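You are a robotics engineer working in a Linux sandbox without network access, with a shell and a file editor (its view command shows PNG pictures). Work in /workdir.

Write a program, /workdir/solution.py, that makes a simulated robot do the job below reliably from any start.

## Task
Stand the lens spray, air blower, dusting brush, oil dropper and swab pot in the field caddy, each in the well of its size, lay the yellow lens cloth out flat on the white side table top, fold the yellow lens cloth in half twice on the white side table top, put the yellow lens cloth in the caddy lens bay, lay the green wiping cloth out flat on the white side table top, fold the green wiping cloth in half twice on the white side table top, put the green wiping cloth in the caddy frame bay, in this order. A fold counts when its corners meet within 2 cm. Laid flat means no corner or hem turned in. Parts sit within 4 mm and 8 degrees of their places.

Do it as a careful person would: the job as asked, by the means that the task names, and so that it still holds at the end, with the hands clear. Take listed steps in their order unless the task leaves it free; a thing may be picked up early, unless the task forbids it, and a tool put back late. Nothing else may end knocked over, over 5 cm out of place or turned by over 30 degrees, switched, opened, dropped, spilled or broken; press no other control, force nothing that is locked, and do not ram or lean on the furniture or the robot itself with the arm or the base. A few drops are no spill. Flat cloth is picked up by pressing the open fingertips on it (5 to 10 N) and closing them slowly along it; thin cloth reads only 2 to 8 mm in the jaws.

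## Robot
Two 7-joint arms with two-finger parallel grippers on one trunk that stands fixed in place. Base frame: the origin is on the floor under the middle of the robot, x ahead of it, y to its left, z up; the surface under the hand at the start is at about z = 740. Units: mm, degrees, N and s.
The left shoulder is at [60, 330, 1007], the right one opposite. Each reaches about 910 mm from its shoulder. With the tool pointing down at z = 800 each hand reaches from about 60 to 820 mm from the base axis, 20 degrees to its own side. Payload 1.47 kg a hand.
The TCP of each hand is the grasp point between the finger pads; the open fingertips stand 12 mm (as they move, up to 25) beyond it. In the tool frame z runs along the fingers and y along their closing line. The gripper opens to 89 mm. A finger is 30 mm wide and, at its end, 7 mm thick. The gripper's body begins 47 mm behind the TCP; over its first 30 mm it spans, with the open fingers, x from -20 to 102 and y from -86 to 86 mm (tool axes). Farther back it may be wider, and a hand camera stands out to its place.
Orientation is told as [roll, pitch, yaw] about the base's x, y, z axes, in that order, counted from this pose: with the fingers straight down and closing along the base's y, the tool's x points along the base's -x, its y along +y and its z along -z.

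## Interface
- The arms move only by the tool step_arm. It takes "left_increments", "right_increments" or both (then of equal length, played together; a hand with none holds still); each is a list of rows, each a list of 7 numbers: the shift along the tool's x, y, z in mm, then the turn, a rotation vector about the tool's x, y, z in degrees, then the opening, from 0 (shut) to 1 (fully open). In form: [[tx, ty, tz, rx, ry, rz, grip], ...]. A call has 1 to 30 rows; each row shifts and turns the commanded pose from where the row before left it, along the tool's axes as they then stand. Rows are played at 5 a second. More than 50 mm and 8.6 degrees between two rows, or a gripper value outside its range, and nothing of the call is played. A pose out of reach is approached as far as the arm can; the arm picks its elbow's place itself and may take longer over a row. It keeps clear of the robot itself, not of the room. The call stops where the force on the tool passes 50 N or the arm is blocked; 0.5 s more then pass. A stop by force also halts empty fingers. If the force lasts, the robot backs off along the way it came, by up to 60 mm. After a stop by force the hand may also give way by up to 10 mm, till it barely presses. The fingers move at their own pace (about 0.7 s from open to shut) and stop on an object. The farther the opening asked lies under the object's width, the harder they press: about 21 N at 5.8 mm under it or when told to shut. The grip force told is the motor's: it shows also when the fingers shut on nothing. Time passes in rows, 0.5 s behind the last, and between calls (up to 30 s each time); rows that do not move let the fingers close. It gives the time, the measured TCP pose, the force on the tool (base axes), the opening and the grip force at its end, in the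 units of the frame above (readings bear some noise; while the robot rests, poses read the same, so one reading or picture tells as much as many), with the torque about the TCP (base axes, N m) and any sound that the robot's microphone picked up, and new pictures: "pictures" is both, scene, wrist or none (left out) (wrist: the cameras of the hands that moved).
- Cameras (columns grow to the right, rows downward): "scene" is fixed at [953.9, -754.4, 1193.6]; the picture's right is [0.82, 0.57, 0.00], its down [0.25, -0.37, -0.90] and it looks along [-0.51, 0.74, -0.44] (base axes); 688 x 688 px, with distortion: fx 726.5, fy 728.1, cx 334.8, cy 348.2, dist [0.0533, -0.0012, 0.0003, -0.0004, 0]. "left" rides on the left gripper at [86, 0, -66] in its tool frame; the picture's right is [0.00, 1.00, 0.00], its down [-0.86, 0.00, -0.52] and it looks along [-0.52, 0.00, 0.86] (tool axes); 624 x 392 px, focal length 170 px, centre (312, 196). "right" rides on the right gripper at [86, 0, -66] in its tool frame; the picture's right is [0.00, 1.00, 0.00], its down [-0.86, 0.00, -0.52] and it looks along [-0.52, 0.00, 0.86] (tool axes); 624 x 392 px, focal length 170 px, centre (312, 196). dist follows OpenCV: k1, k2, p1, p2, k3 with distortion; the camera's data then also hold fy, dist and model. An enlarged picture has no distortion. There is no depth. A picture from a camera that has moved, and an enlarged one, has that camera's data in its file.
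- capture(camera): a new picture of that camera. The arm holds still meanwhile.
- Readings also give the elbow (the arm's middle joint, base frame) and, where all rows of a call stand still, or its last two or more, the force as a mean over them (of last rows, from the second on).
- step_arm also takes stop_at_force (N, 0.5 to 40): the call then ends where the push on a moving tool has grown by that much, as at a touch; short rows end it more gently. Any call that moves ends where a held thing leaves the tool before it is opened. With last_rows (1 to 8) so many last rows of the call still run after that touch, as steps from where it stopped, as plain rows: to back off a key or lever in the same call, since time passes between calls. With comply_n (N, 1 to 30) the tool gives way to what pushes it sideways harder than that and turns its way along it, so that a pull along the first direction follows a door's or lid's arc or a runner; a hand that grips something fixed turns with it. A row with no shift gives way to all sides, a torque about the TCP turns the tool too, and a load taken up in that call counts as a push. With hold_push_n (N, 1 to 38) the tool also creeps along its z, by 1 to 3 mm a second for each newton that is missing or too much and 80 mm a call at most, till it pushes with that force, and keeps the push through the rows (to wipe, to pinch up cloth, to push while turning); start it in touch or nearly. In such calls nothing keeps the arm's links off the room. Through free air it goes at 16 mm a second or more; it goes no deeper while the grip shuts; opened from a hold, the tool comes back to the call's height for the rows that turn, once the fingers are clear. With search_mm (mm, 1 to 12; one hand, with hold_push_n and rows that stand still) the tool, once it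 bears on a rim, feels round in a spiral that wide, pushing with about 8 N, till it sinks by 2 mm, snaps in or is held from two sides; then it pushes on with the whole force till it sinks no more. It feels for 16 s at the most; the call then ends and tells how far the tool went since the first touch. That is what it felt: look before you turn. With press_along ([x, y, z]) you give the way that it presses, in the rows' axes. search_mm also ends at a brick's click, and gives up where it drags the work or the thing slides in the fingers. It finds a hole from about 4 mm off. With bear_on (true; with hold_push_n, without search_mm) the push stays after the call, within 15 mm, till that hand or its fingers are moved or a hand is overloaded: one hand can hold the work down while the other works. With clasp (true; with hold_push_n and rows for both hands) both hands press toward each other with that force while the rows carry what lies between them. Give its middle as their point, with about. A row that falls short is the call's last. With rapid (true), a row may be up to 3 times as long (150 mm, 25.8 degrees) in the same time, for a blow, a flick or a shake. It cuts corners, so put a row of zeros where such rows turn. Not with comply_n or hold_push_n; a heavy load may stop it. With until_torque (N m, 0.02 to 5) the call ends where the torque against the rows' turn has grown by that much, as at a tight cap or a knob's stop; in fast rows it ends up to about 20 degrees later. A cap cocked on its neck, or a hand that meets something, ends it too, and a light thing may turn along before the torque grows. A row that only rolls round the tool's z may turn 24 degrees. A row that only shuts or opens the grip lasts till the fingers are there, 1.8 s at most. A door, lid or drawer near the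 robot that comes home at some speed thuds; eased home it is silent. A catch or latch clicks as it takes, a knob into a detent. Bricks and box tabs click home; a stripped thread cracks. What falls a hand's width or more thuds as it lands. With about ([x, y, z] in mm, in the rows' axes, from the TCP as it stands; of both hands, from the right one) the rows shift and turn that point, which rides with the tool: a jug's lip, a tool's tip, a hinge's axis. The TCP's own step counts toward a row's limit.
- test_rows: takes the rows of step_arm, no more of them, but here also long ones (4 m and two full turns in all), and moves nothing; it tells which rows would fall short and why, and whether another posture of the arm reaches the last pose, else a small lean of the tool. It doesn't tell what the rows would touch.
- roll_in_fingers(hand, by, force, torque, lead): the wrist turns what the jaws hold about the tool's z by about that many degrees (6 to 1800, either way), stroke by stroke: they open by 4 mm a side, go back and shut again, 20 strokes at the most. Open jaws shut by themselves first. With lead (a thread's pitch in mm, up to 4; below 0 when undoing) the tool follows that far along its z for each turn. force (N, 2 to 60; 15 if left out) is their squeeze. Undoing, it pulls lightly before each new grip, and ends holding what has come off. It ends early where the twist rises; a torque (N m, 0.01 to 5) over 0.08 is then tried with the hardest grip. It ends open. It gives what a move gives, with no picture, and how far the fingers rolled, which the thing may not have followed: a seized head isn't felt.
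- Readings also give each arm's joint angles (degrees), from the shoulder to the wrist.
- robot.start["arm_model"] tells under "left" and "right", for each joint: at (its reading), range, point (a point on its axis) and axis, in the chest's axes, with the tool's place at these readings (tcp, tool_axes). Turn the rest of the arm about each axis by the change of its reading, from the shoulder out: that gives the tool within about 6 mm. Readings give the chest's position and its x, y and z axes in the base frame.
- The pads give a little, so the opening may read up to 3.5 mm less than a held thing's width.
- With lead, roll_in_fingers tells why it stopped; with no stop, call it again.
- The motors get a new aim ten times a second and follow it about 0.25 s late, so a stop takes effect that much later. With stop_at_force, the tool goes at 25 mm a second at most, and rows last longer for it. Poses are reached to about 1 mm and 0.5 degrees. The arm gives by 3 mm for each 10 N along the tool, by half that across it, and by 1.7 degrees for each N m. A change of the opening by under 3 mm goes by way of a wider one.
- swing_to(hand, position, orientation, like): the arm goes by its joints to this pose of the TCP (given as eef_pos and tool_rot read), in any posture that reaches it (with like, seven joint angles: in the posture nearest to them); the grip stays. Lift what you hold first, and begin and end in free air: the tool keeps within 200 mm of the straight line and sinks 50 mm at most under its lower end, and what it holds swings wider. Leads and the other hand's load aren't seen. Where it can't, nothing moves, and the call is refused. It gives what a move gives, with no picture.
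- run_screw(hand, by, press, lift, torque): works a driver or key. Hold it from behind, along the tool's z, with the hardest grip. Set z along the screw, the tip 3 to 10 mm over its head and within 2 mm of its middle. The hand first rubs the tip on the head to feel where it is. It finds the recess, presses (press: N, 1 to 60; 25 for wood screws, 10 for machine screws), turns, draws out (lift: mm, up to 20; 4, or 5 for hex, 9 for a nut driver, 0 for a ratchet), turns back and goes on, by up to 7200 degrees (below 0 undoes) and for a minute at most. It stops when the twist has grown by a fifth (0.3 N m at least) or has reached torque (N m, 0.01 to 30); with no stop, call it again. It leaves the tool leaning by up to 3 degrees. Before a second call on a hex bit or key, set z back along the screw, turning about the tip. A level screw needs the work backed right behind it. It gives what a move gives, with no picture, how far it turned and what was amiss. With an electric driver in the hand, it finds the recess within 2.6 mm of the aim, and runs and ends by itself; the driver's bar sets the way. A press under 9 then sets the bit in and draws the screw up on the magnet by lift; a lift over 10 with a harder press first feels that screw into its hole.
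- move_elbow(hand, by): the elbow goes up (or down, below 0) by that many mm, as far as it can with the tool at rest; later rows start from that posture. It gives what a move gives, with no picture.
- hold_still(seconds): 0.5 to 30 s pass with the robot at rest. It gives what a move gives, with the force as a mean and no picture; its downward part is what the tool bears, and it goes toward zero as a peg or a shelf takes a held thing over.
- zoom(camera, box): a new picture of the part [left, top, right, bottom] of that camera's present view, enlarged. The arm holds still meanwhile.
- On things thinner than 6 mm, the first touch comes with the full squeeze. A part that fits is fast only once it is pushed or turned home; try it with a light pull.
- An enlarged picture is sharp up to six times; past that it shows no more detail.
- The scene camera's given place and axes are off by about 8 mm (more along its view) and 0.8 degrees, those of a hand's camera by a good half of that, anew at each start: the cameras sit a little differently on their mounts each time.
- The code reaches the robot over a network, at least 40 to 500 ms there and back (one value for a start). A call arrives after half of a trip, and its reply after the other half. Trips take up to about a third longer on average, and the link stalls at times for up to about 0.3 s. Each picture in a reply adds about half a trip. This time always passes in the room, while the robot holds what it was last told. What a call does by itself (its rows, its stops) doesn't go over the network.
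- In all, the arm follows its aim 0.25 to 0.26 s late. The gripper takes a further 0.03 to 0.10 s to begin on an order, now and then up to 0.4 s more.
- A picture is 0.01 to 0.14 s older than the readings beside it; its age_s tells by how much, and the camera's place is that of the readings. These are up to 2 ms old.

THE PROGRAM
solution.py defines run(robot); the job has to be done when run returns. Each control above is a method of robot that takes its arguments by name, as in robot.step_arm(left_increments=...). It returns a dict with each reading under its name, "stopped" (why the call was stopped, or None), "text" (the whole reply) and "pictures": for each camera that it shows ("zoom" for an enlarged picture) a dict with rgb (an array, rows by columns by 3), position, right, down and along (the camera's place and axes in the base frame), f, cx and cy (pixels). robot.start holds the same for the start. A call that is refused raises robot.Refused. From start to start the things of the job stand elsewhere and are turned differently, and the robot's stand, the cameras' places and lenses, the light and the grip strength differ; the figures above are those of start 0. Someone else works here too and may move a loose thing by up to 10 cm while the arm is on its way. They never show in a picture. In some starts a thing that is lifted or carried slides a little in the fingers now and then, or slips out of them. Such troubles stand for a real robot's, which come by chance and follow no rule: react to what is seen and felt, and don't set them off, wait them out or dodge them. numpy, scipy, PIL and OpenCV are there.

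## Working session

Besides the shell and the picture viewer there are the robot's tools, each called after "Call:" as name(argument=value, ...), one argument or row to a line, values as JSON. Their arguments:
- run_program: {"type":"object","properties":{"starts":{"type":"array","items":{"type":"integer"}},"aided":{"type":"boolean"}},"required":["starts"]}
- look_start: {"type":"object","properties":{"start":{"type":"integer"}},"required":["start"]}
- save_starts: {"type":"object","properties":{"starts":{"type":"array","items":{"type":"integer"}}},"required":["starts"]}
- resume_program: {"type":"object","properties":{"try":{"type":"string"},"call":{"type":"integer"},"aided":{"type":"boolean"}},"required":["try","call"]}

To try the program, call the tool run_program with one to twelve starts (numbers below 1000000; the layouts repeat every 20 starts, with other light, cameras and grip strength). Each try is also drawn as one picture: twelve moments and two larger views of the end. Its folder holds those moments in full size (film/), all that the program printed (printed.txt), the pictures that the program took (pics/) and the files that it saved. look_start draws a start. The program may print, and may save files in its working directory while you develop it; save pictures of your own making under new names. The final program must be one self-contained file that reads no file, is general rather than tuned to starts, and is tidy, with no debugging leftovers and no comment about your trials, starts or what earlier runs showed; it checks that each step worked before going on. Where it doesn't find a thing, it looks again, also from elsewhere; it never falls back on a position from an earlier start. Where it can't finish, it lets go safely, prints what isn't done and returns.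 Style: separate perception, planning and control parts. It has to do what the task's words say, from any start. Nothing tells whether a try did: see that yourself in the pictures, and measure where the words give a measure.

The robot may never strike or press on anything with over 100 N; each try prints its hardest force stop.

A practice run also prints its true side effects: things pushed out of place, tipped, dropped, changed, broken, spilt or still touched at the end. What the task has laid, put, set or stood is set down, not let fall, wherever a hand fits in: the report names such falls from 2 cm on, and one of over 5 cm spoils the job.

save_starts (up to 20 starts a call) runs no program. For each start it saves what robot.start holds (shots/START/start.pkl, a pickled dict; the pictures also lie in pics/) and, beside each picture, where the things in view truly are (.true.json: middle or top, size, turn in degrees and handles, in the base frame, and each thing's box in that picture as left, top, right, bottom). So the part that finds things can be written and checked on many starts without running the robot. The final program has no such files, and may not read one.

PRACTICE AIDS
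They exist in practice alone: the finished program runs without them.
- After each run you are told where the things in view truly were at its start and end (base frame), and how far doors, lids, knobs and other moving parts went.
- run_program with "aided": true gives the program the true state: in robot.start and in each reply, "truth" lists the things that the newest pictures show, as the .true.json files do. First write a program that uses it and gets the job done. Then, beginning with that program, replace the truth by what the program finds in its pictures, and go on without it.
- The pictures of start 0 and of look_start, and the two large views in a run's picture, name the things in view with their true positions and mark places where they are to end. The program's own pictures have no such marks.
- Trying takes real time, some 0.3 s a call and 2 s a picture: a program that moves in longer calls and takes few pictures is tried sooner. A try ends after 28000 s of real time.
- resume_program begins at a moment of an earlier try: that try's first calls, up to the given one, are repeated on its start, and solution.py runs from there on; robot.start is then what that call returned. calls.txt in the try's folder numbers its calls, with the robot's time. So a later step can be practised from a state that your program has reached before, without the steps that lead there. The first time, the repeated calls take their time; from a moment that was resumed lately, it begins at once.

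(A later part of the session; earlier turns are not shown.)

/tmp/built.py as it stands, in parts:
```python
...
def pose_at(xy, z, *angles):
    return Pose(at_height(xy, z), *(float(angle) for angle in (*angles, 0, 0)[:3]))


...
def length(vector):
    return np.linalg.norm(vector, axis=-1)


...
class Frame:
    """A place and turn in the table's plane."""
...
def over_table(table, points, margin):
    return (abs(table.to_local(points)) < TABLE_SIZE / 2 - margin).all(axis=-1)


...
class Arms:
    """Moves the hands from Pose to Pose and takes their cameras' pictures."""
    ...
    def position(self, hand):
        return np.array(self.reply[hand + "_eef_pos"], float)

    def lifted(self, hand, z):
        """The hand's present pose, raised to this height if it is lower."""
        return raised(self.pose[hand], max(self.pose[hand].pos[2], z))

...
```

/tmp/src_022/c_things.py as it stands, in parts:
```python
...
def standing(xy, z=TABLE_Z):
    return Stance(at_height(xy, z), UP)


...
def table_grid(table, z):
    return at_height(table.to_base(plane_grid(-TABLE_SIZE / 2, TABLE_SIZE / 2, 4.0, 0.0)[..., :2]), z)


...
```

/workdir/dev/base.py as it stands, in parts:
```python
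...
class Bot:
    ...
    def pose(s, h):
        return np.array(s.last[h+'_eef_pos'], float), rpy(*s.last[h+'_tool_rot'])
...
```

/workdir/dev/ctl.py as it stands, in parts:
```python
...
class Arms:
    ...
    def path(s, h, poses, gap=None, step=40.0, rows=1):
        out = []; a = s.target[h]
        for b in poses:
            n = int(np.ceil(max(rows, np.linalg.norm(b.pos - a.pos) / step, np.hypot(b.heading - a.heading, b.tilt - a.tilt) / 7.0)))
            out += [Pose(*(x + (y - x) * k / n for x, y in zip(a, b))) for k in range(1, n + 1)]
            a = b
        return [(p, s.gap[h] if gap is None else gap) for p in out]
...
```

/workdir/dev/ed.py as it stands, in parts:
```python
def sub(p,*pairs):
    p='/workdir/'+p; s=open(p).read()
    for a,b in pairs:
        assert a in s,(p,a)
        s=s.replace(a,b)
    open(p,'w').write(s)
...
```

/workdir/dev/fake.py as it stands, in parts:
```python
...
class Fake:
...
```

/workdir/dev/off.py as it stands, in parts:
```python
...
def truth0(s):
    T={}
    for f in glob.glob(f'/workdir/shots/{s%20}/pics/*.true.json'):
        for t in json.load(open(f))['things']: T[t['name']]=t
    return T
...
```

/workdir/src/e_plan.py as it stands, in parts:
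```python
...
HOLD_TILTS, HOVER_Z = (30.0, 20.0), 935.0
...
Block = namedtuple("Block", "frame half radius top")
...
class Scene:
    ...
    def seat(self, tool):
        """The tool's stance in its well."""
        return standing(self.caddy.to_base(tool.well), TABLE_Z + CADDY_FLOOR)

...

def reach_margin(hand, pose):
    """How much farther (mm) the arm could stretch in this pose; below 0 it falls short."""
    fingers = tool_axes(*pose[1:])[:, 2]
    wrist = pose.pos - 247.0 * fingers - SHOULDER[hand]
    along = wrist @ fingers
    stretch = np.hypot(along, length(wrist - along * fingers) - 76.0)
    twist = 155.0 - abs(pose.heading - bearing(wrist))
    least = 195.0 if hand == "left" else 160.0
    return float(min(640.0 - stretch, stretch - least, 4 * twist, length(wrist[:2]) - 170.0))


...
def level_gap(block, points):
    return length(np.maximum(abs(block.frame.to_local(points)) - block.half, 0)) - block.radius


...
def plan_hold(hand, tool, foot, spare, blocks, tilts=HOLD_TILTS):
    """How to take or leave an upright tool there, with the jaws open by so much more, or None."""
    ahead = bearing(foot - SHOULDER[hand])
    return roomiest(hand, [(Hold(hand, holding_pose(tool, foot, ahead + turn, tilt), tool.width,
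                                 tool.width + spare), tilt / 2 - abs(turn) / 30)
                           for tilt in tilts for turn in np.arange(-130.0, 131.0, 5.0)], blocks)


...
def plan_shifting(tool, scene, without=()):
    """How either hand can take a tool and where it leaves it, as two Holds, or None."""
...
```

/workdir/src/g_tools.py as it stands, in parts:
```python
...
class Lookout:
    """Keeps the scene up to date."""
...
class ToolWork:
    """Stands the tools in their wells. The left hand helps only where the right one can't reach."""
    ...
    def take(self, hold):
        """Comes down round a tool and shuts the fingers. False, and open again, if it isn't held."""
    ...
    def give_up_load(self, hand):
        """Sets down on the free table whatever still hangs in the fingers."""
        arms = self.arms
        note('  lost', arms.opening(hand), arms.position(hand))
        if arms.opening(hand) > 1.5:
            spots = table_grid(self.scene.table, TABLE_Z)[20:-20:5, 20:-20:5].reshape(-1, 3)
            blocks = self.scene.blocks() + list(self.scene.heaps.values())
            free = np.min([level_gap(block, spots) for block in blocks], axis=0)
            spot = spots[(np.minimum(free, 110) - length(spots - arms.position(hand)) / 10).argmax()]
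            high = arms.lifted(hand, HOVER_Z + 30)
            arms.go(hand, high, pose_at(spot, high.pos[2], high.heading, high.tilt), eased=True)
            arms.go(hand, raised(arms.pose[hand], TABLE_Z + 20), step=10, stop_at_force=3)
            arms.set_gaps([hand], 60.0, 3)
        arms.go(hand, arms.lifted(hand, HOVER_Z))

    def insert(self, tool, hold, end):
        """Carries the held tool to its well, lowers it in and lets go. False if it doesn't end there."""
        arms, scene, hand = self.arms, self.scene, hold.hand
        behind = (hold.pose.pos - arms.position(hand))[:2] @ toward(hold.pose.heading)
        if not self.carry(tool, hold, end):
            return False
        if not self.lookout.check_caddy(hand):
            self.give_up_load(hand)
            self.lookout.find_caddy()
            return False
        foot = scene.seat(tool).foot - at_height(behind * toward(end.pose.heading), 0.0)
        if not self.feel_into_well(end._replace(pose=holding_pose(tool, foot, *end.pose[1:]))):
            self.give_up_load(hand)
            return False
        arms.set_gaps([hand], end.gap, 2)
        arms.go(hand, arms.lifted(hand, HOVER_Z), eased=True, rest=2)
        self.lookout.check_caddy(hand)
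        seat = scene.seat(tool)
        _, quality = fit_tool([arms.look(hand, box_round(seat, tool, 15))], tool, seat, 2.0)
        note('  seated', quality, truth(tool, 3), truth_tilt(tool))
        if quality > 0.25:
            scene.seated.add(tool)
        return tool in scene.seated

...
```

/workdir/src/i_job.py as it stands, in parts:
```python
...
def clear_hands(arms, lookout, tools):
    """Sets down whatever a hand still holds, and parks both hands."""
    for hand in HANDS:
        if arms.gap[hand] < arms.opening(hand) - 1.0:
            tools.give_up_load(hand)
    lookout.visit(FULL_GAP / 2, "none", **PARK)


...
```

```bash
cd /workdir; sed -i 's/holding_pose(tool, foot, \*end.pose\[1:\])/holding_pose(tool, foot, *end.pose[1:3])/' src/g_tools.py; grep -v '^ *$' runs/047_start120/printed.txt | grep -v -E "\] (air blower|dusting brush|oil dropper|swab pot) \[|search|  close \[" | cut -c1-190 | sed -n '24,80p'; sed -n '205,345p' src/e_plan.py
```

```text
[71 t227 r248]   untwist [-101.9,9.1,128.9,134.1,-46.0,34.7,70.5]
[74 t234 r254] lens spray [-6.4,-39.0] 0.05
[81 t262 r292]   shift lens spray ((right ([609.7,-161.6,777.9] 81.80 -20 0.00) 32.00 50.00) (right ([705.0,-7.6,789.7] 71.92 53.67 0.00) 32.00 48.00))
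[83 t272 r298] lens spray right ([609.7,-161.6,777.9] 81.80 -20 0.00) room 22.71 hover [-0.4,-0.2,-0.3] 0.61
[87 t280 r303]   closed 30.90 [-0.7,-0.2,-0.1] [0.1,0.2,0.1]
[91 t288 r311]   set down [708.0,1.0,790.0] 0 [-24.0,56.0,52.0,98.0,28.0,18.0,-94.0]
[95 t296 r318]   untwist [-30.1,-42.7,60.3,150.9,48.3,31.9,-10.6]
[97 t301 r324] lens spray [-0.4,-0.3] 0.47
[100 t309 r332] lens spray right ([700.5,-3.0,802.0] 27.05 30.00 0.00) room 14.59 hover [0.1,0.1,-0.5] 0.47
[104 t317 r337]   closed 32.30 [0.4,0.3,1.5] [-0.2,0.8,1.3]
[106 t320 r340]   caddy [-4.7,-4.4] 0.22 0.13
[106 t320 r340]   lost 32.30 [707.9,-179.2,850.0]
  [108] STOP: stopped in row 5 (right hand): the held thing left the tool; the commanded pose is now the measured one
  [108] > heard: thud
[111 t333 r348]   untwist [162.2,27.4,-130.9,149.8,18.6,22.2,12.2]
[113 t339 r355] caddy [596.5,-205.8] -0.07 0.71
[115 t347 r360]   untwist [44.1,28.4,-45.5,98.3,55.6,51.0,-77.2]
[116 t349 r363] lens spray [-3.4,0.9] 0.19
[124 t384 r412]   shift lens spray ((right ([776.1,24.0,770.3] -7.67 40 0.00) 32.00 50.00) (right ([488.8,-38.3,771.2] 80.24 40.37 0.00) 32.00 48.00))
[130 t403 r424] lens spray right ([776.1,24.0,770.3] -7.67 40 0.00) room 35.03 hover [-0.1,-0.1,-1.1] 0.51
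[134 t410 r430]   closed 32.00 [-1.4,0.7,0.2] [-0.4,0.8,0.4]
[138 t421 r440]   set down [490.0,-19.0,756.0] 90 [-55.0,60.0,69.0,135.0,-59.0,16.0,-27.0]
[139 t425 r444]   untwist [-101.2,10.6,131.3,135.1,-47.4,36.5,73.9]
[141 t431 r450] lens spray [9.2,-11.6] 0.08
[148 t460 r491]   shift lens spray ((right ([489.2,-23.9,770.3] -99.57 0 0.00) 32.00 50.00) (right ([371.0,-1.6,771.0] -88.43 -0.11 0.00) 32.00 48.00))
[150 t472 r498] lens spray right ([489.2,-23.9,770.3] -99.57 0 0.00) room 23.94 hover [-0.0,-0.2,-0.7] 0.50
[154 t480 r504]   closed 30.90 [0.2,0.7,0.5] [0.1,0.6,0.1]
[158 t487 r510]   set down [370.0,3.0,755.0] 90 [23.0,11.0,24.0,132.0,-7.0,38.0,141.0]
[163 t498 r520] lens spray [3.1,-3.5] 0.17
[170 t530 r567]   shift lens spray ((right ([369.7,4.6,774.0] 91.41 -20 0.00) 32.00 50.00) (right ([487.8,-44.0,791.9] 80.24 69.91 0.00) 32.00 48.00))
[172 t540 r574] lens spray right ([369.7,4.6,774.0] 91.41 -20 0.00) room 21.47 hover [-0.4,-1.4,0.2] 0.49
[176 t548 r579]   closed 30.80 [0.4,-0.6,-0.7] [0.6,0.3,0.6]
[180 t558 r588]   set down [490.0,-25.0,790.0] 0 [-13.0,26.0,21.0,135.0,95.0,57.0,-159.0]
[181 t562 r591]   untwist [-29.7,-16.9,47.1,143.6,37.2,21.1,-32.2]
[183 t565 r594]   untwist [-27.7,28.7,42.0,99.8,1.9,35.4,-44.7]
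[184 t567 r596] lens spray [0.4,-1.4] 0.37
[187 t576 r603] lens spray right ([483.9,-31.0,802.0] 35.20 30.00 0.00) room 35.61 hover [10.8,5.0,-0.5] 0.17
[189 t582 r608] lens spray [-0.2,-1.4] 0.25
[191 t604 r635]   untwist [14.1,-29.9,25.7,160.3,31.5,19.3,-22.7]
[199 t618 r649] lens spray right ([483.7,-29.8,801.9] 35.32 30.00 0.00) room 35.32 hover [-0.0,-0.7,-0.6] 0.42
[203 t625 r653]   closed 31.60 [0.5,-0.6,0.2] [-0.1,-0.7,0.6]
[205 t629 r657]   caddy [0.3,-0.4] 0.13 0.63
Traceback (most recent call last):
  File "/workdir/dev/harness.py", line 49, in wrapped
    try: body(SPY)
         ~~~~^^^^^
  File "solution.py", line 5, in body
    lib.run(robot)
    ~~~~~~~^^^^^^^
  File "/workdir/src/i_job.py", line 25, in run
    steps[0][1]()
    ~~~~~~~~~~~^^
  File "/workdir/src/g_tools.py", line 177, in stand_in_wells
    elif self.stand_in_well(tool):
         ~~~~~~~~~~~~~~~~~~^^^^^^
  File "/workdir/src/g_tools.py", line 196, in stand_in_well
    return hold is not None and self.take(hold) and self.insert(tool, hold, end)


def holding_pose(tool, foot, heading, tilt):
    """The pose in which a hand holds an upright tool with its foot there."""
    height, behind = tool.hold
    return pose_at(foot[:2] - behind * toward(heading), foot[2] + height, heading, tilt)


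def roomiest(hand, choices, blocks, least=1.0):
    """Of pairs (Hold, bonus), the Hold within reach that is best for room and bonus, or None."""
    best = (-np.inf, None)
    for hold, bonus in sorted(choices, key=lambda choice: -choice[1]):
        reach = min(reach_margin(hand, hold.pose), reach_margin(hand, raised(hold.pose, HOVER_Z)))
        bonus += min(reach, 40.0) / 10
        if reach > 5 and bonus + 14.0 > best[0]:
            room = clearance(hold.pose, hold.gap, blocks, least)
            if room > least and bonus + min(room, 14.0) > best[0]:
                best = bonus + min(room, 14.0), hold
    return best[1]


def plan_hold(hand, tool, foot, spare, blocks, tilts=HOLD_TILTS):
    """How to take or leave an upright tool there, with the jaws open by so much more, or None."""
    ahead = bearing(foot - SHOULDER[hand])
    return roomiest(hand, [(Hold(hand, holding_pose(tool, foot, ahead + turn, tilt), tool.width,
                                 tool.width + spare), tilt / 2 - abs(turn) / 30)
                           for tilt in tilts for turn in np.arange(-130.0, 131.0, 5.0)], blocks)


def tilt_that_turns(pose, axis, rise):
    """The tilt at which an axis that rides with the hand rises by this angle on its camera side."""
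    return pose.tilt + wrap(rise - bearing([axis[:2] @ toward(pose.heading), axis[2]]))


def holding_places(tool):
    """The heights along a tool at which the pads find an even stretch, and its width there."""
    for height in tool.balance + np.array([0, 8, -8, 16, -16, -28, 30, 47]):
        radii = tool_radius(tool, height + np.arange(-15, 16))
        if (radii > max(0.8 * radii.max(), 4.0)).sum() >= 8:
            yield height, 2 * radii.max()


def plan_fallen_hold(hand, tool, stance, blocks):
    """How to take a tool across its axis, if possible so that it can be stood up, or None."""
    steep = abs(stance.axis[2]) > 0.9
    turns = np.arange(0, 360, 20.0) if steep else np.add.outer([0, 180], [0, -10, 10]).ravel()
    choices = []
    for (height, width), turn, tilt in itertools.product(holding_places(tool), turns,
                                                         (-20, 0, 20, 40, 58)):
        middle = stance.foot + height * stance.axis
        heading = easy_heading(hand, middle, bearing(stance.axis) + turn)
        for depth, spare in itertools.product((8, 15, 20, 23.7), (18, 7)):
            pose = Pose(middle - depth * tool_axes(heading, tilt)[:, 2], heading, tilt)
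            lowest = placed(gripper_skin(round(width)), pose)[:, 2].min()
            if TABLE_Z + 1.5 < lowest < middle[2] - 4 and depth < fingertip(width) - 0.5:
                rights = height >= tool.balance and stands_up(tilt_that_turns(pose, stance.axis, 90))
                choices.append((Hold(hand, pose, width, width + spare),
                                14.0 * rights + spare / 2 - abs(height - tool.balance) / 6 - depth / 4
                                - abs(tilt) / 15 - abs(wrap(2 * turn)) * length(stance.axis[:2]) / 4))
    return roomiest(hand, choices, blocks, 0.5)


def stands_up(tilt):
    return -36 <= tilt <= 72


def plan_setting_down(hold, tool, stance, scene):
    """How to leave a tool held like this on the free table, handy for the right arm: upright if it
    can be, else lying so that it can be stood up next. None if there is no place."""
    skin = in_hand(tool_skin(tool, stance), hold.pose)
    blocks = scene.blocks(tool) + list(scene.heaps.values())
    spots = table_grid(scene.table, TABLE_Z)[12:-12:6, 12:-12:6].reshape(-1, 3)
    free = np.min([level_gap(block, spots) for block in blocks], axis=0)
    for rise in (90, 0, 180):
        tilt = tilt_that_turns(hold.pose, stance.axis, rise)
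        hanging = placed(skin, pose_at((0, 0), 0, 0, tilt))
        z = TABLE_Z - hanging[:, 2].min()
        lowest = placed(gripper_skin(round(hold.width)), pose_at((0, 0), z, 0, tilt))[:, 2].min()
        if not stands_up(tilt) or lowest < TABLE_Z - 4 * (rise != 90):
            continue
        choices = []
        for (spot, room), turn in itertools.product(zip(spots, free), (45, 0, 90, -45, -90)):
            ahead, away = bearing(spot - SHOULDER["right"]), length((spot - SHOULDER["right"])[:2])
            heading = easy_heading(hold.hand, spot, ahead + turn + 180 * (rise == 180))
            pose = pose_at(spot[:2] - turned(heading) @ hanging.mean(axis=0)[:2], z, heading, tilt)
            next_pose = pose_at(spot, HOVER_Z, *((ahead, 15) if rise == 90 else (ahead + turn, -20)))
            if (room > (50 if rise == 90 else 65) and away > 380 + 2 * max(tilt, 0)
                    and reach_margin("right", next_pose) > 25):
                choices.append((hold._replace(pose=pose, gap=hold.width + 16), min(room, 110) / 5
                                - length(spot - hold.pose.pos) / 40 - abs(turn - 45) / 10))
        end = roomiest(hold.hand, choices, blocks, 8.0)
        if end is not None:
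            return end
    return None


def plan_shifting(tool, scene, without=()):
    """How either hand can take a tool and where it leaves it, as two Holds, or None."""
    stance, blocks = scene.stance(tool), scene.blocks(tool, *without)
    for hand in reversed(HANDS):
        hold = (stance.axis[2] > 0.99 and plan_hold(hand, tool, stance.foot, 10, blocks, (30, 15, 0))
                or plan_fallen_hold(hand, tool, stance, blocks))
        end = hold and plan_setting_down(hold, tool, stance, scene)
        if end:
            return hold, end
    return None


def plan_rolling(tool, scene):
    """The hand and pose that set shut fingers on a fallen tool, and the way to roll it, or None."""
    stance, blocks = scene.stance(tool), scene.blocks(tool)
    skin = tool_skin(tool, stance)
    top = stance.foot + tool.balance * stance.axis + tool.width / 2 * UP
    for way in sorted((bearing(stance.axis) + 90, bearing(stance.axis) - 90), key=lambda way: -min(
            level_gap(block, skin + at_height(15 * toward(way), 0)).clip(max=15).mean()
            for block in blocks)):
        for hand in reversed(HANDS):
            pose = pose_at(top[:2] - 10 * toward(way), top[2] + fingertip(0),
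                           easy_heading(hand, top, way, 180))
            if roomiest(hand, [(Hold(hand, pose, 0, 0), 0)], blocks):
                return hand, pose, toward(way)
    return None


def box_round(stance, tool, margin):
    """Points that frame a tool with a margin."""
    ends = [stance.foot, stance.foot + tool_height(tool) * stance.axis]
    reach = tool.width / 2 + margin
    return [end + (dx, dy, 0) for end in ends for dx in (-reach, reach) for dy in (-reach, reach)]


def viewing_pose(point, height, heading, tilt=30.0):
    """The pose that puts a hand's camera this high, straight over a point."""
    return Pose(at_height(point, TABLE_Z + height) - tool_axes(heading, tilt) @ CAMERA_PLACE,
                heading, tilt)
```

```bash
cd /workdir; python3 - <<'E'
import sys; sys.path.insert(0,'dev')
from ed import *
sub('src/e_plan.py',('''def reach_margin(hand, pose):''','''def free_spots(scene, *without):
    """Spots on the table, and how far each one is from the caddy and whatever else is about."""
    spots = table_grid(scene.table, TABLE_Z)[12:-12:6, 12:-12:6].reshape(-1, 3)
    blocks = [Block(scene.caddy, CADDY_SIZE / 2, 0, 0), *scene.blocks(*without), *scene.heaps.values()]
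    return spots, np.min([level_gap(block, spots) for block in blocks], axis=0)


def reach_margin(hand, pose):'''),
('''    spots = table_grid(scene.table, TABLE_Z)[12:-12:6, 12:-12:6].reshape(-1, 3)
    free = np.min([level_gap(block, spots) for block in blocks], axis=0)
    for rise''','''    spots, free = free_spots(scene, tool)
    for rise'''))
sub('src/g_tools.py',('''            spots = table_grid(self.scene.table, TABLE_Z)[20:-20:5, 20:-20:5].reshape(-1, 3)
            blocks = self.scene.blocks() + list(self.scene.heaps.values())
            free = np.min([level_gap(block, spots) for block in blocks], axis=0)
            spot = spots[(np.minimum(free, 110) - length(spots - arms.position(hand)) / 10).argmax()]
            high = arms.lifted(hand, HOVER_Z + 30)
''','''            spots, free = free_spots(self.scene)
            high = arms.lifted(hand, HOVER_Z + 30)
            handy = over_table(self.scene.table, spots, 90) & (length((spots - SHOULDER[hand])[:, :2]) < 680)
            spot = spots[(np.minimum(free, 100) + 60 * handy - length(spots - high.pos) / 10).argmax()]
'''))
E
grep -n "def table_grid" -A6 src/c_things.py; python3 - <<'E'
import sys; sys.path.insert(0,'/workdir/dev')
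from fake import *
import lib; lib.note=lambda *a:None
for n in (0,1,4,8):
    R=Fake(n); T=truth0(n); arms=Arms(R); lo=Lookout(arms); sc=lo.scene; tb=np.array(T['white side table top']['top'][:2]); sc.table=Frame(tb,0); sc.caddy=Frame(tb+(-22,-275),0)
    for t in TOOLS: sc.loose[t]=standing(np.array(T[t.name]['centre'][:2],float),740)
    for c,h in zip(CLOTHS,((-143,215),(5,224))): sc.heaps[c]=Block(Frame(tb+h,0),np.zeros(2),80,770)
    w=ToolWork(arms,lo); arms.go('right',pose_at(tb+(100,-275),850,20,30),gap=20.); w.give_up_load('right'); print(tb,arms.position('right').round(),[plan_shifting(t,sc) and plan_shifting(t,sc)[1].pose.pos.round().tolist() for t in TOOLS[:2]])
    t=TOOLS[0]; h=plan_hold('right',t,sc.loose[t].foot,20,sc.blocks(t)); e=plan_hold('right',t,sc.seat(t).foot,8,sc.blocks(t),[h.pose.tilt]); lo.check_caddy=lambda h:True; w.holds=lambda h:True; arms.look=lambda *a:None; lib.fit_tool=lambda *a:(0,1)
    print(w.take(h),w.insert(t,h,e)); clear_hands(arms,lo,w)
E
```

```text
214:def table_grid(table, z):
215-    return at_height(table.to_base(plane_grid(-TABLE_SIZE / 2, TABLE_SIZE / 2, 4.0, 0.0)[..., :2]), z)
216-
217-
218-def peaks(values, points, least, apart, count):
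219-    """The points with the highest values, some way apart."""
220-    values, found = values.copy(), []
[610.  98.] [493. -19. 935.] [[373.0, -3.0, 802.0], [659.0, 21.0, 802.0]]
True True
[660.  98.] [663. -19. 935.] [[661.0, 21.0, 802.0], [423.0, -3.0, 802.0]]
True True
[560. 198.] [515.  81. 935.] [[325.0, 121.0, 802.0], [467.0, 121.0, 802.0]]
True True
[510.  99.] [513. 102. 935.] [[465.0, 118.0, 802.0], [489.0, 118.0, 802.0]]
True True
```

Call:
run_program(
  starts=[120,121,122,124,125,126,128,130,132,134,135,138],
  aided=true,
)

```text
start 120: the program ran to its end; ended at 580 s after 237 calls; force stops 0; side effects: none; picture: runs/048_start120/film.png
truly, at the start (base frame, mm): dusting brush middle [456.0, 71.0, 785.0], turned 96.0 degrees; lens spray middle [407.0, -5.0, 790.0], turned -105.0 degrees; oil dropper middle [397.0, 150.0, 772.0], turned -116.0 degrees; air blower middle [592.0, 2.0, 799.0], turned -49.0 degrees; swab pot middle [536.0, 107.0, 780.0], turned -37.0 degrees; yellow lens cloth middle [467.0, 313.0, 755.0], its own corners [[390.0, 347.0, 741.0], [441.0, 320.0, 741.0], [547.0, 216.0, 741.0], [405.0, 314.0, 760.0]], 27% lying open; white side table top top [610.0, 99.0, 740.0], turned -90.0 degrees; caddy lens bay top [444.0, -177.0, 744.0], turned -90.0 degrees; green wiping cloth middle [614.0, 323.0, 757.0], its own corners [[648.0, 371.0, 741.0], [671.0, 303.0, 742.0], [655.0, 306.0, 780.0], [521.0, 348.0, 741.0]], 26% lying open; caddy frame bay top [609.0, -177.0, 744.0], turned -90.0 degrees; field caddy middle [588.0, -177.0, 757.0], turned -90.0 degrees; stub aerial middle [545.0, -349.0, 795.0], turned -90.0 degrees; green key cap middle [383.0, -365.0, 775.0], turned -90.0 degrees; stub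 aerial middle [545.0, -393.0, 795.0], turned -90.0 degrees; round cell middle [433.0, -415.0, 781.0], turned -90.0 degrees; round cell middle [485.0, -415.0, 781.0], turned -90.0 degrees
truly, at the end (base frame, mm): dusting brush middle [716.0, -118.0, 789.0], turned 50.0 degrees; lens spray middle [717.0, -178.0, 793.0], turned -136.0 degrees; oil dropper middle [716.0, -238.0, 776.0], turned -159.0 degrees; air blower middle [780.0, -134.0, 803.0], turned -62.0 degrees; swab pot middle [780.0, -221.0, 784.0], turned -6.0 degrees; yellow lens cloth middle [534.0, 75.0, 743.0], its own corners [[410.0, 197.0, 741.0], [446.0, -14.0, 741.0], [655.0, -19.0, 741.0], [657.0, 193.0, 741.0]], 91% lying open; white side table top top [610.0, 99.0, 740.0], turned -90.0 degrees; caddy lens bay top [444.0, -177.0, 744.0], turned -90.0 degrees; green wiping cloth middle [614.0, 322.0, 757.0], its own corners [[648.0, 371.0, 741.0], [671.0, 303.0, 742.0], [655.0, 305.0, 780.0], [521.0, 347.0, 741.0]], 26% lying open; caddy frame bay top [609.0, -177.0, 744.0], turned -90.0 degrees; green key cap middle [383.0, -365.0, 775.0], turned -90.0 degrees; red key cap middle [383.0, -415.0, 775.0], turned -90.0 degrees; round cell middle [433.0, -415.0, 781.0], turned -90.0 degrees; round cell middle [485.0, -415.0, 781.0], turned -90.0 degrees; menu knob middle [383.0, -467.0, 778.0], turned -90.0 degrees; stub aerial middle [545.0, -349.0, 795.0], turned -90.0 degrees
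truly, parts that move: bench scale tare button slides from 0 (shut) to 2 (open) mm: -0 at the start, -0 to -0 on the way, -0 at the end; servo tester switch turns from -22 (shut) to 22 (open) degrees: -22 at the start, -22 to -22 on the way, -22 at the end
   release ((1.70 [648.2,151.1,768.8]) (2.10 [649.5,-1.7,770.1]))
[236 t576 r946] SEEN yellow 58192 [246.2,252.5] [1.8,23.4,5.6,2.3] open 0.91 top 753.0 [[410,197,741],[446,-14,741],[655,-19,741],[657,193,741]] 
Stopped: the yellow lens cloth could not be laid flat
Not done: lay flat, fold and stow the yellow lens cloth
Not done: lay flat, fold and stow the green wiping cloth
[237 t579 r950] END

start 121: the program ran to its end; ended at 1444 s after 533 calls; force stops 0; side effects: none; picture: runs/048_start121/film.png
truly, at the start (base frame, mm): dusting brush middle [451.0, 97.0, 785.0], turned 59.0 degrees; lens spray middle [601.0, 62.0, 790.0], turned 105.0 degrees; oil dropper middle [577.0, 140.0, 772.0], turned -123.0 degrees; air blower middle [456.0, 20.0, 799.0], turned -97.0 degrees; swab pot middle [531.0, 72.0, 780.0], turned 120.0 degrees; yellow lens cloth middle [517.0, 313.0, 755.0], its own corners [[440.0, 346.0, 741.0], [491.0, 320.0, 741.0], [597.0, 216.0, 741.0], [455.0, 313.0, 760.0]], 27% lying open; white side table top top [660.0, 98.0, 740.0], turned -90.0 degrees; caddy lens bay top [494.0, -177.0, 744.0], turned -90.0 degrees; green wiping cloth middle [665.0, 322.0, 757.0], its own corners [[698.0, 371.0, 741.0], [721.0, 303.0, 742.0], [705.0, 305.0, 780.0], [571.0, 347.0, 741.0]], 26% lying open; caddy frame bay top [659.0, -177.0, 744.0], turned -90.0 degrees; field caddy middle [638.0, -177.0, 757.0], turned -90.0 degrees; green key cap middle [433.0, -365.0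, 775.0], turned -90.0 degrees; stub aerial middle [595.0, -349.0, 795.0], turned -90.0 degrees; stub aerial middle [595.0, -393.0, 795.0], turned -90.0 degrees; round cell middle [483.0, -415.0, 781.0], turned -90.0 degrees; red key cap middle [433.0, -415.0, 775.0], turned -90.0 degrees
truly, at the end (base frame, mm): dusting brush middle [629.0, 251.0, 753.0], turned 125.0 degrees; lens spray middle [767.0, -177.0, 793.0], turned 121.0 degrees; oil dropper middle [577.0, 140.0, 772.0], turned -123.0 degrees; air blower middle [830.0, -134.0, 803.0], turned -121.0 degrees; swab pot middle [531.0, 72.0, 780.0], turned 120.0 degrees; yellow lens cloth middle [517.0, 313.0, 755.0], its own corners [[440.0, 346.0, 741.0], [491.0, 320.0, 741.0], [597.0, 216.0, 741.0], [455.0, 313.0, 760.0]], 27% lying open; white side table top top [660.0, 98.0, 740.0], turned -90.0 degrees; caddy lens bay top [494.0, -177.0, 744.0], turned -90.0 degrees; green wiping cloth middle [663.0, 324.0, 757.0], its own corners [[698.0, 371.0, 741.0], [721.0, 303.0, 742.0], [691.0, 294.0, 784.0], [575.0, 360.0, 741.0]], 26% lying open; caddy frame bay top [659.0, -177.0, 744.0], turned -90.0 degrees; green key cap middle [433.0, -365.0, 775.0], turned -90.0 degrees; red key cap middle [433.0, -415.0, 775.0], turned -90.0 degrees; round cell middle [483.0, -415.0, 781.0], turned -90.0 degrees; menu knob middle [433.0, -467.0, 778.0], turned -90.0 degrees; round cell middle [535.0, -415.0, 781.0], turned -90.0 degrees; cell holder middle [515.0, -415.0, 771.0], turned -90.0 degrees
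truly, parts that move: bench scale tare button slides from 0 (shut) to 2 (open) mm: -0 at the start, -0 to -0 on the way, -0 at the end; servo tester switch turns from -22 (shut) to 22 (open) degrees: -22 at the start, -22 to -22 on the way, -22 at the end; servo tester knob turns from 0 (shut) to 180 (open) degrees: 90 at the start, 90 to 90 on the way, 90 at the end
se [592.4,228.4,746.2] [-77.2,-40.5,-49.0] 0.10 [629.0,251.0,753.0] 88
[529 t1433 r1749] oil dropper [-1.0,0.5] 0.62
[529 t1433 r1750] swab pot [-1.0,0.4] 0.45
Stopped: the dusting brush could not be stood in its well
Not done: stand the five tools in their wells
Not done: lay flat, fold and stow the yellow lens cloth
Not done: lay flat, fold and stow the green wiping cloth
[533 t1444 r1756] END

start 122: the program ran to its end; ended at 385 s after 184 calls; force stops 0; side effects: none; picture: runs/048_start122/film.png
truly, at the start (base frame, mm): dusting brush middle [517.0, 192.0, 785.0], turned 102.0 degrees; lens spray middle [575.0, -49.0, 790.0], turned 116.0 degrees; oil dropper middle [390.0, 39.0, 772.0], turned -101.0 degrees; air blower middle [649.0, 73.0, 799.0], turned -11.0 degrees; swab pot middle [495.0, 6.0, 780.0], turned 53.0 degrees; yellow lens cloth middle [517.0, 313.0, 755.0], its own corners [[440.0, 346.0, 741.0], [491.0, 320.0, 741.0], [597.0, 216.0, 741.0], [455.0, 313.0, 760.0]], 27% lying open; white side table top top [660.0, 98.0, 740.0], turned -90.0 degrees; caddy lens bay top [494.0, -177.0, 744.0], turned -90.0 degrees; green wiping cloth middle [665.0, 322.0, 757.0], its own corners [[698.0, 371.0, 741.0], [721.0, 303.0, 742.0], [705.0, 305.0, 780.0], [571.0, 347.0, 741.0]], 26% lying open; caddy frame bay top [659.0, -177.0, 744.0], turned -90.0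 degrees; field caddy middle [638.0, -177.0, 757.0], turned -90.0 degrees; green key cap middle [433.0, -365.0, 775.0], turned -90.0 degrees; stub aerial middle [595.0, -349.0, 795.0], turned -90.0 degrees; round cell middle [483.0, -415.0, 781.0], turned -90.0 degrees; stub aerial middle [595.0, -393.0, 795.0], turned -90.0 degrees; red key cap middle [433.0, -415.0, 775.0], turned -90.0 degrees
truly, at the end (base frame, mm): dusting brush middle [765.0, -117.0, 789.0], turned 54.0 degrees; lens spray middle [766.0, -177.0, 793.0], turned 50.0 degrees; oil dropper middle [765.0, -238.0, 776.0], turned -142.0 degrees; air blower middle [830.0, -134.0, 803.0], turned -31.0 degrees; swab pot middle [831.0, -219.0, 784.0], turned 8.0 degrees; yellow lens cloth middle [491.0, 71.0, 746.0], its own corners [[385.0, -28.0, 745.0], [600.0, 82.0, 745.0], [545.0, 224.0, 741.0], [505.0, 100.0, 741.0]], 55% lying open; white side table top top [660.0, 98.0, 740.0], turned -90.0 degrees; caddy lens bay top [494.0, -177.0, 744.0], turned -90.0 degrees; green wiping cloth middle [665.0, 322.0, 757.0], its own corners [[698.0, 371.0, 741.0], [721.0, 303.0, 742.0], [705.0, 305.0, 780.0], [571.0, 347.0, 741.0]], 26% lying open; caddy frame bay top [659.0, -177.0, 744.0], turned -90.0 degrees; green key cap middle [433.0, -365.0, 775.0], turned -90.0 degrees; red key cap middle [433.0, -415.0, 775.0], turned -90.0 degrees; round cell middle [483.0, -415.0, 781.0], turned -90.0 degrees; menu knob middle [433.0, -467.0, 778.0], turned -90.0 degrees; round cell middle [535.0, -415.0, 781.0], turned -90.0 degrees; cell holder middle [515.0, -415.0, 771.0], turned -90.0 degrees
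truly, parts that move: bench scale tare button slides from 0 (shut) to 2 (open) mm: -0 at the start, -0 to -0 on the way, -0 at the end; servo tester switch turns from -22 (shut) to 22 (open) degrees: -22 at the start, -22 to -22 on the way, -22 at the end
]   release ((0.00 [448.6,128.7,766.6]) (2.00 [423.4,-9.6,767.0]))
[183 t381 r716] SEEN yellow 34527 [198.2,252.6] [74.4,0.0,0.0,3.9] open 0.55 top 762.0 [[385,-28,745],[600,82,745],[545,224,741],[505,100,741]] 
Stopped: the yellow lens cloth could not be laid flat
Not done: lay flat, fold and stow the yellow lens cloth
Not done: lay flat, fold and stow the green wiping cloth
[184 t384 r718] END

start 124: the program ran to its end; ended at 488 s after 248 calls; force stops 0; side effects: none; picture: runs/048_start124/film.png
truly, at the start (base frame, mm): dusting brush middle [413.0, 228.0, 785.0], turned 14.0 degrees; lens spray middle [291.0, 83.0, 790.0], turned -129.0 degrees; oil dropper middle [365.0, 228.0, 772.0], turned 165.0 degrees; air blower middle [426.0, 86.0, 799.0], turned -48.0 degrees; swab pot middle [584.0, 158.0, 780.0], turned 41.0 degrees; yellow lens cloth middle [418.0, 413.0, 755.0], its own corners [[340.0, 447.0, 741.0], [391.0, 420.0, 741.0], [497.0, 316.0, 741.0], [355.0, 413.0, 760.0]], 27% lying open; white side table top top [560.0, 198.0, 740.0], turned -90.0 degrees; caddy lens bay top [394.0, -77.0, 744.0], turned -90.0 degrees; green wiping cloth middle [565.0, 422.0, 757.0], its own corners [[598.0, 471.0, 741.0], [621.0, 403.0, 742.0], [605.0, 405.0, 780.0], [471.0, 447.0, 741.0]], 26% lying open; caddy frame bay top [559.0, -77.0, 744.0], turned -90.0 degrees; field caddy middle [538.0, -77.0, 757.0], turned -90.0 degrees; stub aerial middle [495.0, -249.0, 795.0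], turned -90.0 degrees; stub aerial middle [495.0, -293.0, 795.0], turned -90.0 degrees; green key cap middle [333.0, -265.0, 775.0], turned -90.0 degrees; round cell middle [435.0, -315.0, 781.0], turned -90.0 degrees; round cell middle [383.0, -315.0, 781.0], turned -90.0 degrees
truly, at the end (base frame, mm): dusting brush middle [666.0, -18.0, 789.0], turned 0.0 degrees; lens spray middle [667.0, -78.0, 793.0], turned -177.0 degrees; oil dropper middle [667.0, -138.0, 776.0], turned -116.0 degrees; air blower middle [731.0, -34.0, 803.0], turned -83.0 degrees; swab pot middle [730.0, -121.0, 784.0], turned -4.0 degrees; yellow lens cloth middle [554.0, 160.0, 744.0], its own corners [[620.0, 327.0, 746.0], [455.0, 199.0, 741.0], [513.0, 14.0, 766.0], [540.0, 110.0, 742.0]], 71% lying open; white side table top top [560.0, 198.0, 740.0], turned -90.0 degrees; caddy lens bay top [394.0, -77.0, 744.0], turned -90.0 degrees; green wiping cloth middle [565.0, 422.0, 757.0], its own corners [[598.0, 471.0, 741.0], [621.0, 403.0, 742.0], [605.0, 405.0, 780.0], [471.0, 447.0, 741.0]], 26% lying open; caddy frame bay top [559.0, -77.0, 744.0], turned -90.0 degrees; round cell middle [383.0, -315.0, 781.0], turned -90.0 degrees; red key cap middle [333.0, -315.0, 775.0], turned -90.0 degrees; green key cap middle [333.0, -265.0, 775.0], turned -90.0 degrees; round cell middle [435.0, -315.0, 781.0], turned -90.0 degrees; menu knob middle [333.0, -367.0, 778.0], turned -90.0 degrees; cell holder middle [415.0, -315.0, 771.0], turned -90.0 degrees
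truly, parts that move: bench scale tare button slides from 0 (shut) to 2 (open) mm: -0 at the start, -0 to -0 on the way, -0 at the end; servo tester switch turns from -22 (shut) to 22 (open) degrees: -22 at the start, -22 to -22 on the way, -22 at the end
  release ((1.90 [606.6,278.9,771.8]) (8.30 [604.3,71.3,769.2]))
[247 t485 r888] SEEN yellow 45648 [248.0,252.8] [22.0,10.2,75.6,0.0] open 0.71 top 766.0 [[620,327,746],[455,199,741],[513,14,766],[540,110,742]] 
Stopped: the yellow lens cloth could not be laid flat
Not done: lay flat, fold and stow the yellow lens cloth
Not done: lay flat, fold and stow the green wiping cloth
[248 t488 r890] END

start 125: the program ran to its end; ended at 426 s after 196 calls; force stops 0; side effects: none; picture: runs/048_start125/film.png
truly, at the start (base frame, mm): dusting brush middle [407.0, 149.0, 785.0], turned 146.0 degrees; lens spray middle [452.0, 12.0, 790.0], turned 65.0 degrees; oil dropper middle [306.0, -47.0, 772.0], turned -72.0 degrees; air blower middle [540.0, 40.0, 799.0], turned -49.0 degrees; swab pot middle [361.0, 44.0, 780.0], turned 62.0 degrees; yellow lens cloth middle [417.0, 313.0, 755.0], its own corners [[340.0, 347.0, 741.0], [391.0, 320.0, 741.0], [497.0, 216.0, 741.0], [355.0, 313.0, 760.0]], 27% lying open; white side table top top [560.0, 98.0, 740.0], turned -90.0 degrees; caddy lens bay top [394.0, -177.0, 744.0], turned -90.0 degrees; green wiping cloth middle [565.0, 322.0, 757.0], its own corners [[598.0, 371.0, 741.0], [621.0, 303.0, 742.0], [605.0, 305.0, 780.0], [471.0, 347.0, 741.0]], 26% lying open; caddy frame bay top [559.0, -177.0, 744.0], turned -90.0 degrees; field caddy middle [538.0, -177.0, 757.0], turned -90.0 degrees; stub aerial middle [495.0, -349.0, 795.0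], turned -90.0 degrees; stub aerial middle [495.0, -393.0, 795.0], turned -90.0 degrees; green key cap middle [333.0, -365.0, 775.0], turned -90.0 degrees; bench scale middle [645.0, -385.0, 769.0], turned -90.0 degrees
truly, at the end (base frame, mm): dusting brush middle [665.0, -117.0, 789.0], turned 91.0 degrees; lens spray middle [666.0, -177.0, 793.0], turned 74.0 degrees; oil dropper middle [665.0, -238.0, 776.0], turned -142.0 degrees; air blower middle [730.0, -134.0, 803.0], turned -70.0 degrees; swab pot middle [730.0, -220.0, 784.0], turned 6.0 degrees; yellow lens cloth middle [525.0, 48.0, 746.0], its own corners [[618.0, 182.0, 748.0], [646.0, -43.0, 741.0], [516.0, -39.0, 741.0], [421.0, 109.0, 741.0]], 75% lying open; white side table top top [560.0, 98.0, 740.0], turned -90.0 degrees; caddy lens bay top [394.0, -177.0, 744.0], turned -90.0 degrees; green wiping cloth middle [565.0, 322.0, 757.0], its own corners [[598.0, 371.0, 741.0], [621.0, 303.0, 742.0], [605.0, 305.0, 780.0], [471.0, 347.0, 741.0]], 26% lying open; caddy frame bay top [559.0, -177.0, 744.0], turned -90.0 degrees; green key cap middle [333.0, -365.0, 775.0], turned -90.0 degrees; round cell middle [383.0, -415.0, 781.0], turned -90.0 degrees; stub aerial middle [495.0, -349.0, 795.0], turned -90.0 degrees; red key cap middle [333.0, -415.0, 775.0], turned -90.0 degrees; round cell middle [435.0, -415.0, 781.0], turned -90.0 degrees; stub aerial middle [495.0, -393.0, 795.0], turned -90.0 degrees
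truly, parts that move: bench scale tare button slides from 0 (shut) to 2 (open) mm: -0 at the start, -0 to -0 on the way, -0 at the end; servo tester switch turns from -22 (shut) to 22 (open) degrees: -22 at the start, -22 to -22 on the way, -22 at the end
3 t421 r811]   untwist [24.8,-51.0,-14.3,154.7,-16.8,61.4,20.5]
[195 t422 r813] SEEN yellow 47777 [232.4,246.2] [18.1,25.4,13.8,5.1] open 0.75 top 768.0 [[618,182,748],[646,-43,741],[516,-39,741],[421,109,741]] 
Stopped: the yellow lens cloth could not be laid flat
Not done: lay flat, fold and stow the yellow lens cloth
Not done: lay flat, fold and stow the green wiping cloth
[196 t425 r815] END

start 126: the program ran to its end; ended at 462 s after 193 calls; force stops 0; side effects: none; picture: runs/048_start126/film.png
truly, at the start (base frame, mm): dusting brush middle [458.0, 131.0, 785.0], turned 6.0 degrees; lens spray middle [373.0, 95.0, 790.0], turned -11.0 degrees; oil dropper middle [407.0, 168.0, 772.0], turned 25.0 degrees; air blower middle [540.0, 118.0, 799.0], turned -167.0 degrees; swab pot middle [463.0, 38.0, 780.0], turned 129.0 degrees; yellow lens cloth middle [418.0, 363.0, 755.0], its own corners [[340.0, 397.0, 741.0], [391.0, 370.0, 741.0], [497.0, 266.0, 741.0], [355.0, 363.0, 760.0]], 27% lying open; white side table top top [560.0, 148.0, 740.0], turned -90.0 degrees; caddy lens bay top [394.0, -127.0, 744.0], turned -90.0 degrees; green wiping cloth middle [565.0, 372.0, 757.0], its own corners [[598.0, 421.0, 741.0], [621.0, 353.0, 742.0], [605.0, 355.0, 780.0], [471.0, 397.0, 741.0]], 26% lying open; caddy frame bay top [559.0, -127.0, 744.0], turned -90.0 degrees; field caddy middle [538.0, -127.0, 757.0], turned -90.0 degrees; stub aerial middle [495.0, -299.0,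 795.0], turned -90.0 degrees; stub aerial middle [495.0, -343.0, 795.0], turned -90.0 degrees; bench scale middle [645.0, -335.0, 769.0], turned -90.0 degrees
truly, at the end (base frame, mm): dusting brush middle [665.0, -67.0, 789.0], turned -91.0 degrees; lens spray middle [665.0, -128.0, 793.0], turned -51.0 degrees; oil dropper middle [665.0, -188.0, 776.0], turned 3.0 degrees; air blower middle [729.0, -83.0, 803.0], turned -169.0 degrees; swab pot middle [730.0, -170.0, 784.0], turned 81.0 degrees; yellow lens cloth middle [512.0, 138.0, 747.0], its own corners [[376.0, 54.0, 752.0], [621.0, 23.0, 741.0], [621.0, 221.0, 741.0], [438.0, 195.0, 742.0]], 68% lying open; white side table top top [560.0, 148.0, 740.0], turned -90.0 degrees; caddy lens bay top [394.0, -130.0, 744.0], turned -90.0 degrees; green wiping cloth middle [565.0, 372.0, 757.0], its own corners [[598.0, 421.0, 741.0], [621.0, 353.0, 742.0], [605.0, 355.0, 780.0], [471.0, 397.0, 741.0]], 26% lying open; caddy frame bay top [559.0, -129.0, 744.0], turned -90.0 degrees; green key cap middle [333.0, -315.0, 775.0], turned -90.0 degrees; round cell middle [383.0, -365.0, 781.0], turned -90.0 degrees; red key cap middle [333.0, -365.0, 775.0], turned -90.0 degrees; round cell middle [435.0, -365.0, 781.0], turned -90.0 degrees; stub aerial middle [495.0, -299.0, 795.0], turned -90.0 degrees; stub aerial middle [495.0, -343.0, 795.0], turned -90.0 degrees
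truly, parts that move: servo tester switch turns from -22 (shut) to 22 (open) degrees: -22 at the start, -22 to -22 on the way, -22 at the end
84]   release ((1.60 [605.1,202.7,772.1]) (1.40 [604.9,49.2,769.8]))
[192 t458 r895] SEEN yellow 43962 [206.9,246.9] [9.1,2.9,1.2,9.0] open 0.68 top 772.0 [[376,54,752],[621,23,741],[621,221,741],[438,195,742]] 
Stopped: the yellow lens cloth could not be laid flat
Not done: lay flat, fold and stow the yellow lens cloth
Not done: lay flat, fold and stow the green wiping cloth
[193 t462 r898] END

start 128: the program ran to its end; ended at 383 s after 202 calls; force stops 0; side effects: none; picture: runs/048_start128/film.png
truly, at the start (base frame, mm): dusting brush middle [279.0, -22.0, 785.0], turned -9.0 degrees; lens spray middle [399.0, 25.0, 790.0], turned -123.0 degrees; oil dropper middle [564.0, 3.0, 772.0], turned 16.0 degrees; air blower middle [466.0, -20.0, 799.0], turned 77.0 degrees; swab pot middle [322.0, 143.0, 780.0], turned 116.0 degrees; yellow lens cloth middle [367.0, 313.0, 755.0], its own corners [[290.0, 347.0, 741.0], [341.0, 320.0, 741.0], [447.0, 216.0, 741.0], [305.0, 313.0, 760.0]], 27% lying open; white side table top top [510.0, 98.0, 740.0], turned -90.0 degrees; caddy lens bay top [344.0, -177.0, 744.0], turned -90.0 degrees; green wiping cloth middle [515.0, 322.0, 757.0], its own corners [[548.0, 371.0, 741.0], [571.0, 303.0, 742.0], [555.0, 305.0, 780.0], [421.0, 347.0, 741.0]], 26% lying open; caddy frame bay top [509.0, -177.0, 744.0], turned -90.0 degrees; field caddy middle [488.0, -177.0, 757.0], turned -90.0 degrees; stub aerial middle [445.0, -349.0, 795.0], turned -90.0 degrees; stub aerial middle [445.0, -393.0, 795.0], turned -90.0 degrees; green key cap middle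 [283.0, -365.0, 775.0], turned -90.0 degrees; bench scale middle [595.0, -385.0, 769.0], turned -90.0 degrees; round cell middle [385.0, -415.0, 781.0], turned -90.0 degrees
truly, at the end (base frame, mm): dusting brush middle [614.0, -119.0, 789.0], turned -32.0 degrees; lens spray middle [615.0, -180.0, 793.0], turned -156.0 degrees; oil dropper middle [615.0, -239.0, 776.0], turned -6.0 degrees; air blower middle [678.0, -136.0, 803.0], turned 59.0 degrees; swab pot middle [681.0, -222.0, 784.0], turned 51.0 degrees; yellow lens cloth middle [363.0, 71.0, 746.0], its own corners [[401.0, 228.0, 743.0], [312.0, 31.0, 741.0], [304.0, -73.0, 741.0], [504.0, 47.0, 744.0]], 56% lying open; white side table top top [510.0, 98.0, 740.0], turned -90.0 degrees; caddy lens bay top [343.0, -183.0, 744.0], turned -89.0 degrees; green wiping cloth middle [511.0, 322.0, 757.0], its own corners [[548.0, 371.0, 741.0], [571.0, 303.0, 742.0], [527.0, 296.0, 784.0], [419.0, 349.0, 741.0]], 24% lying open; caddy frame bay top [508.0, -181.0, 744.0], turned -89.0 degrees; stub aerial middle [445.0, -349.0, 795.0], turned -90.0 degrees; stub aerial middle [445.0, -393.0, 795.0], turned -90.0 degrees; green key cap middle [283.0, -365.0, 775.0], turned -90.0 degrees; round cell middle [385.0, -415.0, 781.0], turned -90.0 degrees; round cell middle [333.0, -415.0, 781.0], turned -90.0 degrees; stub aerial middle [445.0, -437.0, 795.0], turned -90.0 degrees
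truly, parts that move: bench scale tare button slides from 0 (shut) to 2 (open) mm: -0 at the start, -0 to -0 on the way, -0 at the end; servo tester switch turns from -22 (shut) to 22 (open) degrees: -22 at the start, -22 to -22 on the way, -22 at the end

[193 t373 r752]   untwist [28.1,-50.4,-16.6,153.7,-19.0,62.3,22.7]
[198 t377 r757] SEEN yellow 34973 [229.5,236.4] [72.1,0.0,3.8,0.0] open 0.56 top 764.0 [[401,228,743],[312,31,741],[304,-73,741],[504,47,744]] 
Stopped: the yellow lens cloth could not be laid flat
Not done: lay flat, fold and stow the yellow lens cloth
Not done: lay flat, fold and stow the green wiping cloth
[202 t383 r761] END

start 130: the program ran to its end; ended at 671 s after 318 calls; force stops 0; side effects: none; picture: runs/048_start130/film.png
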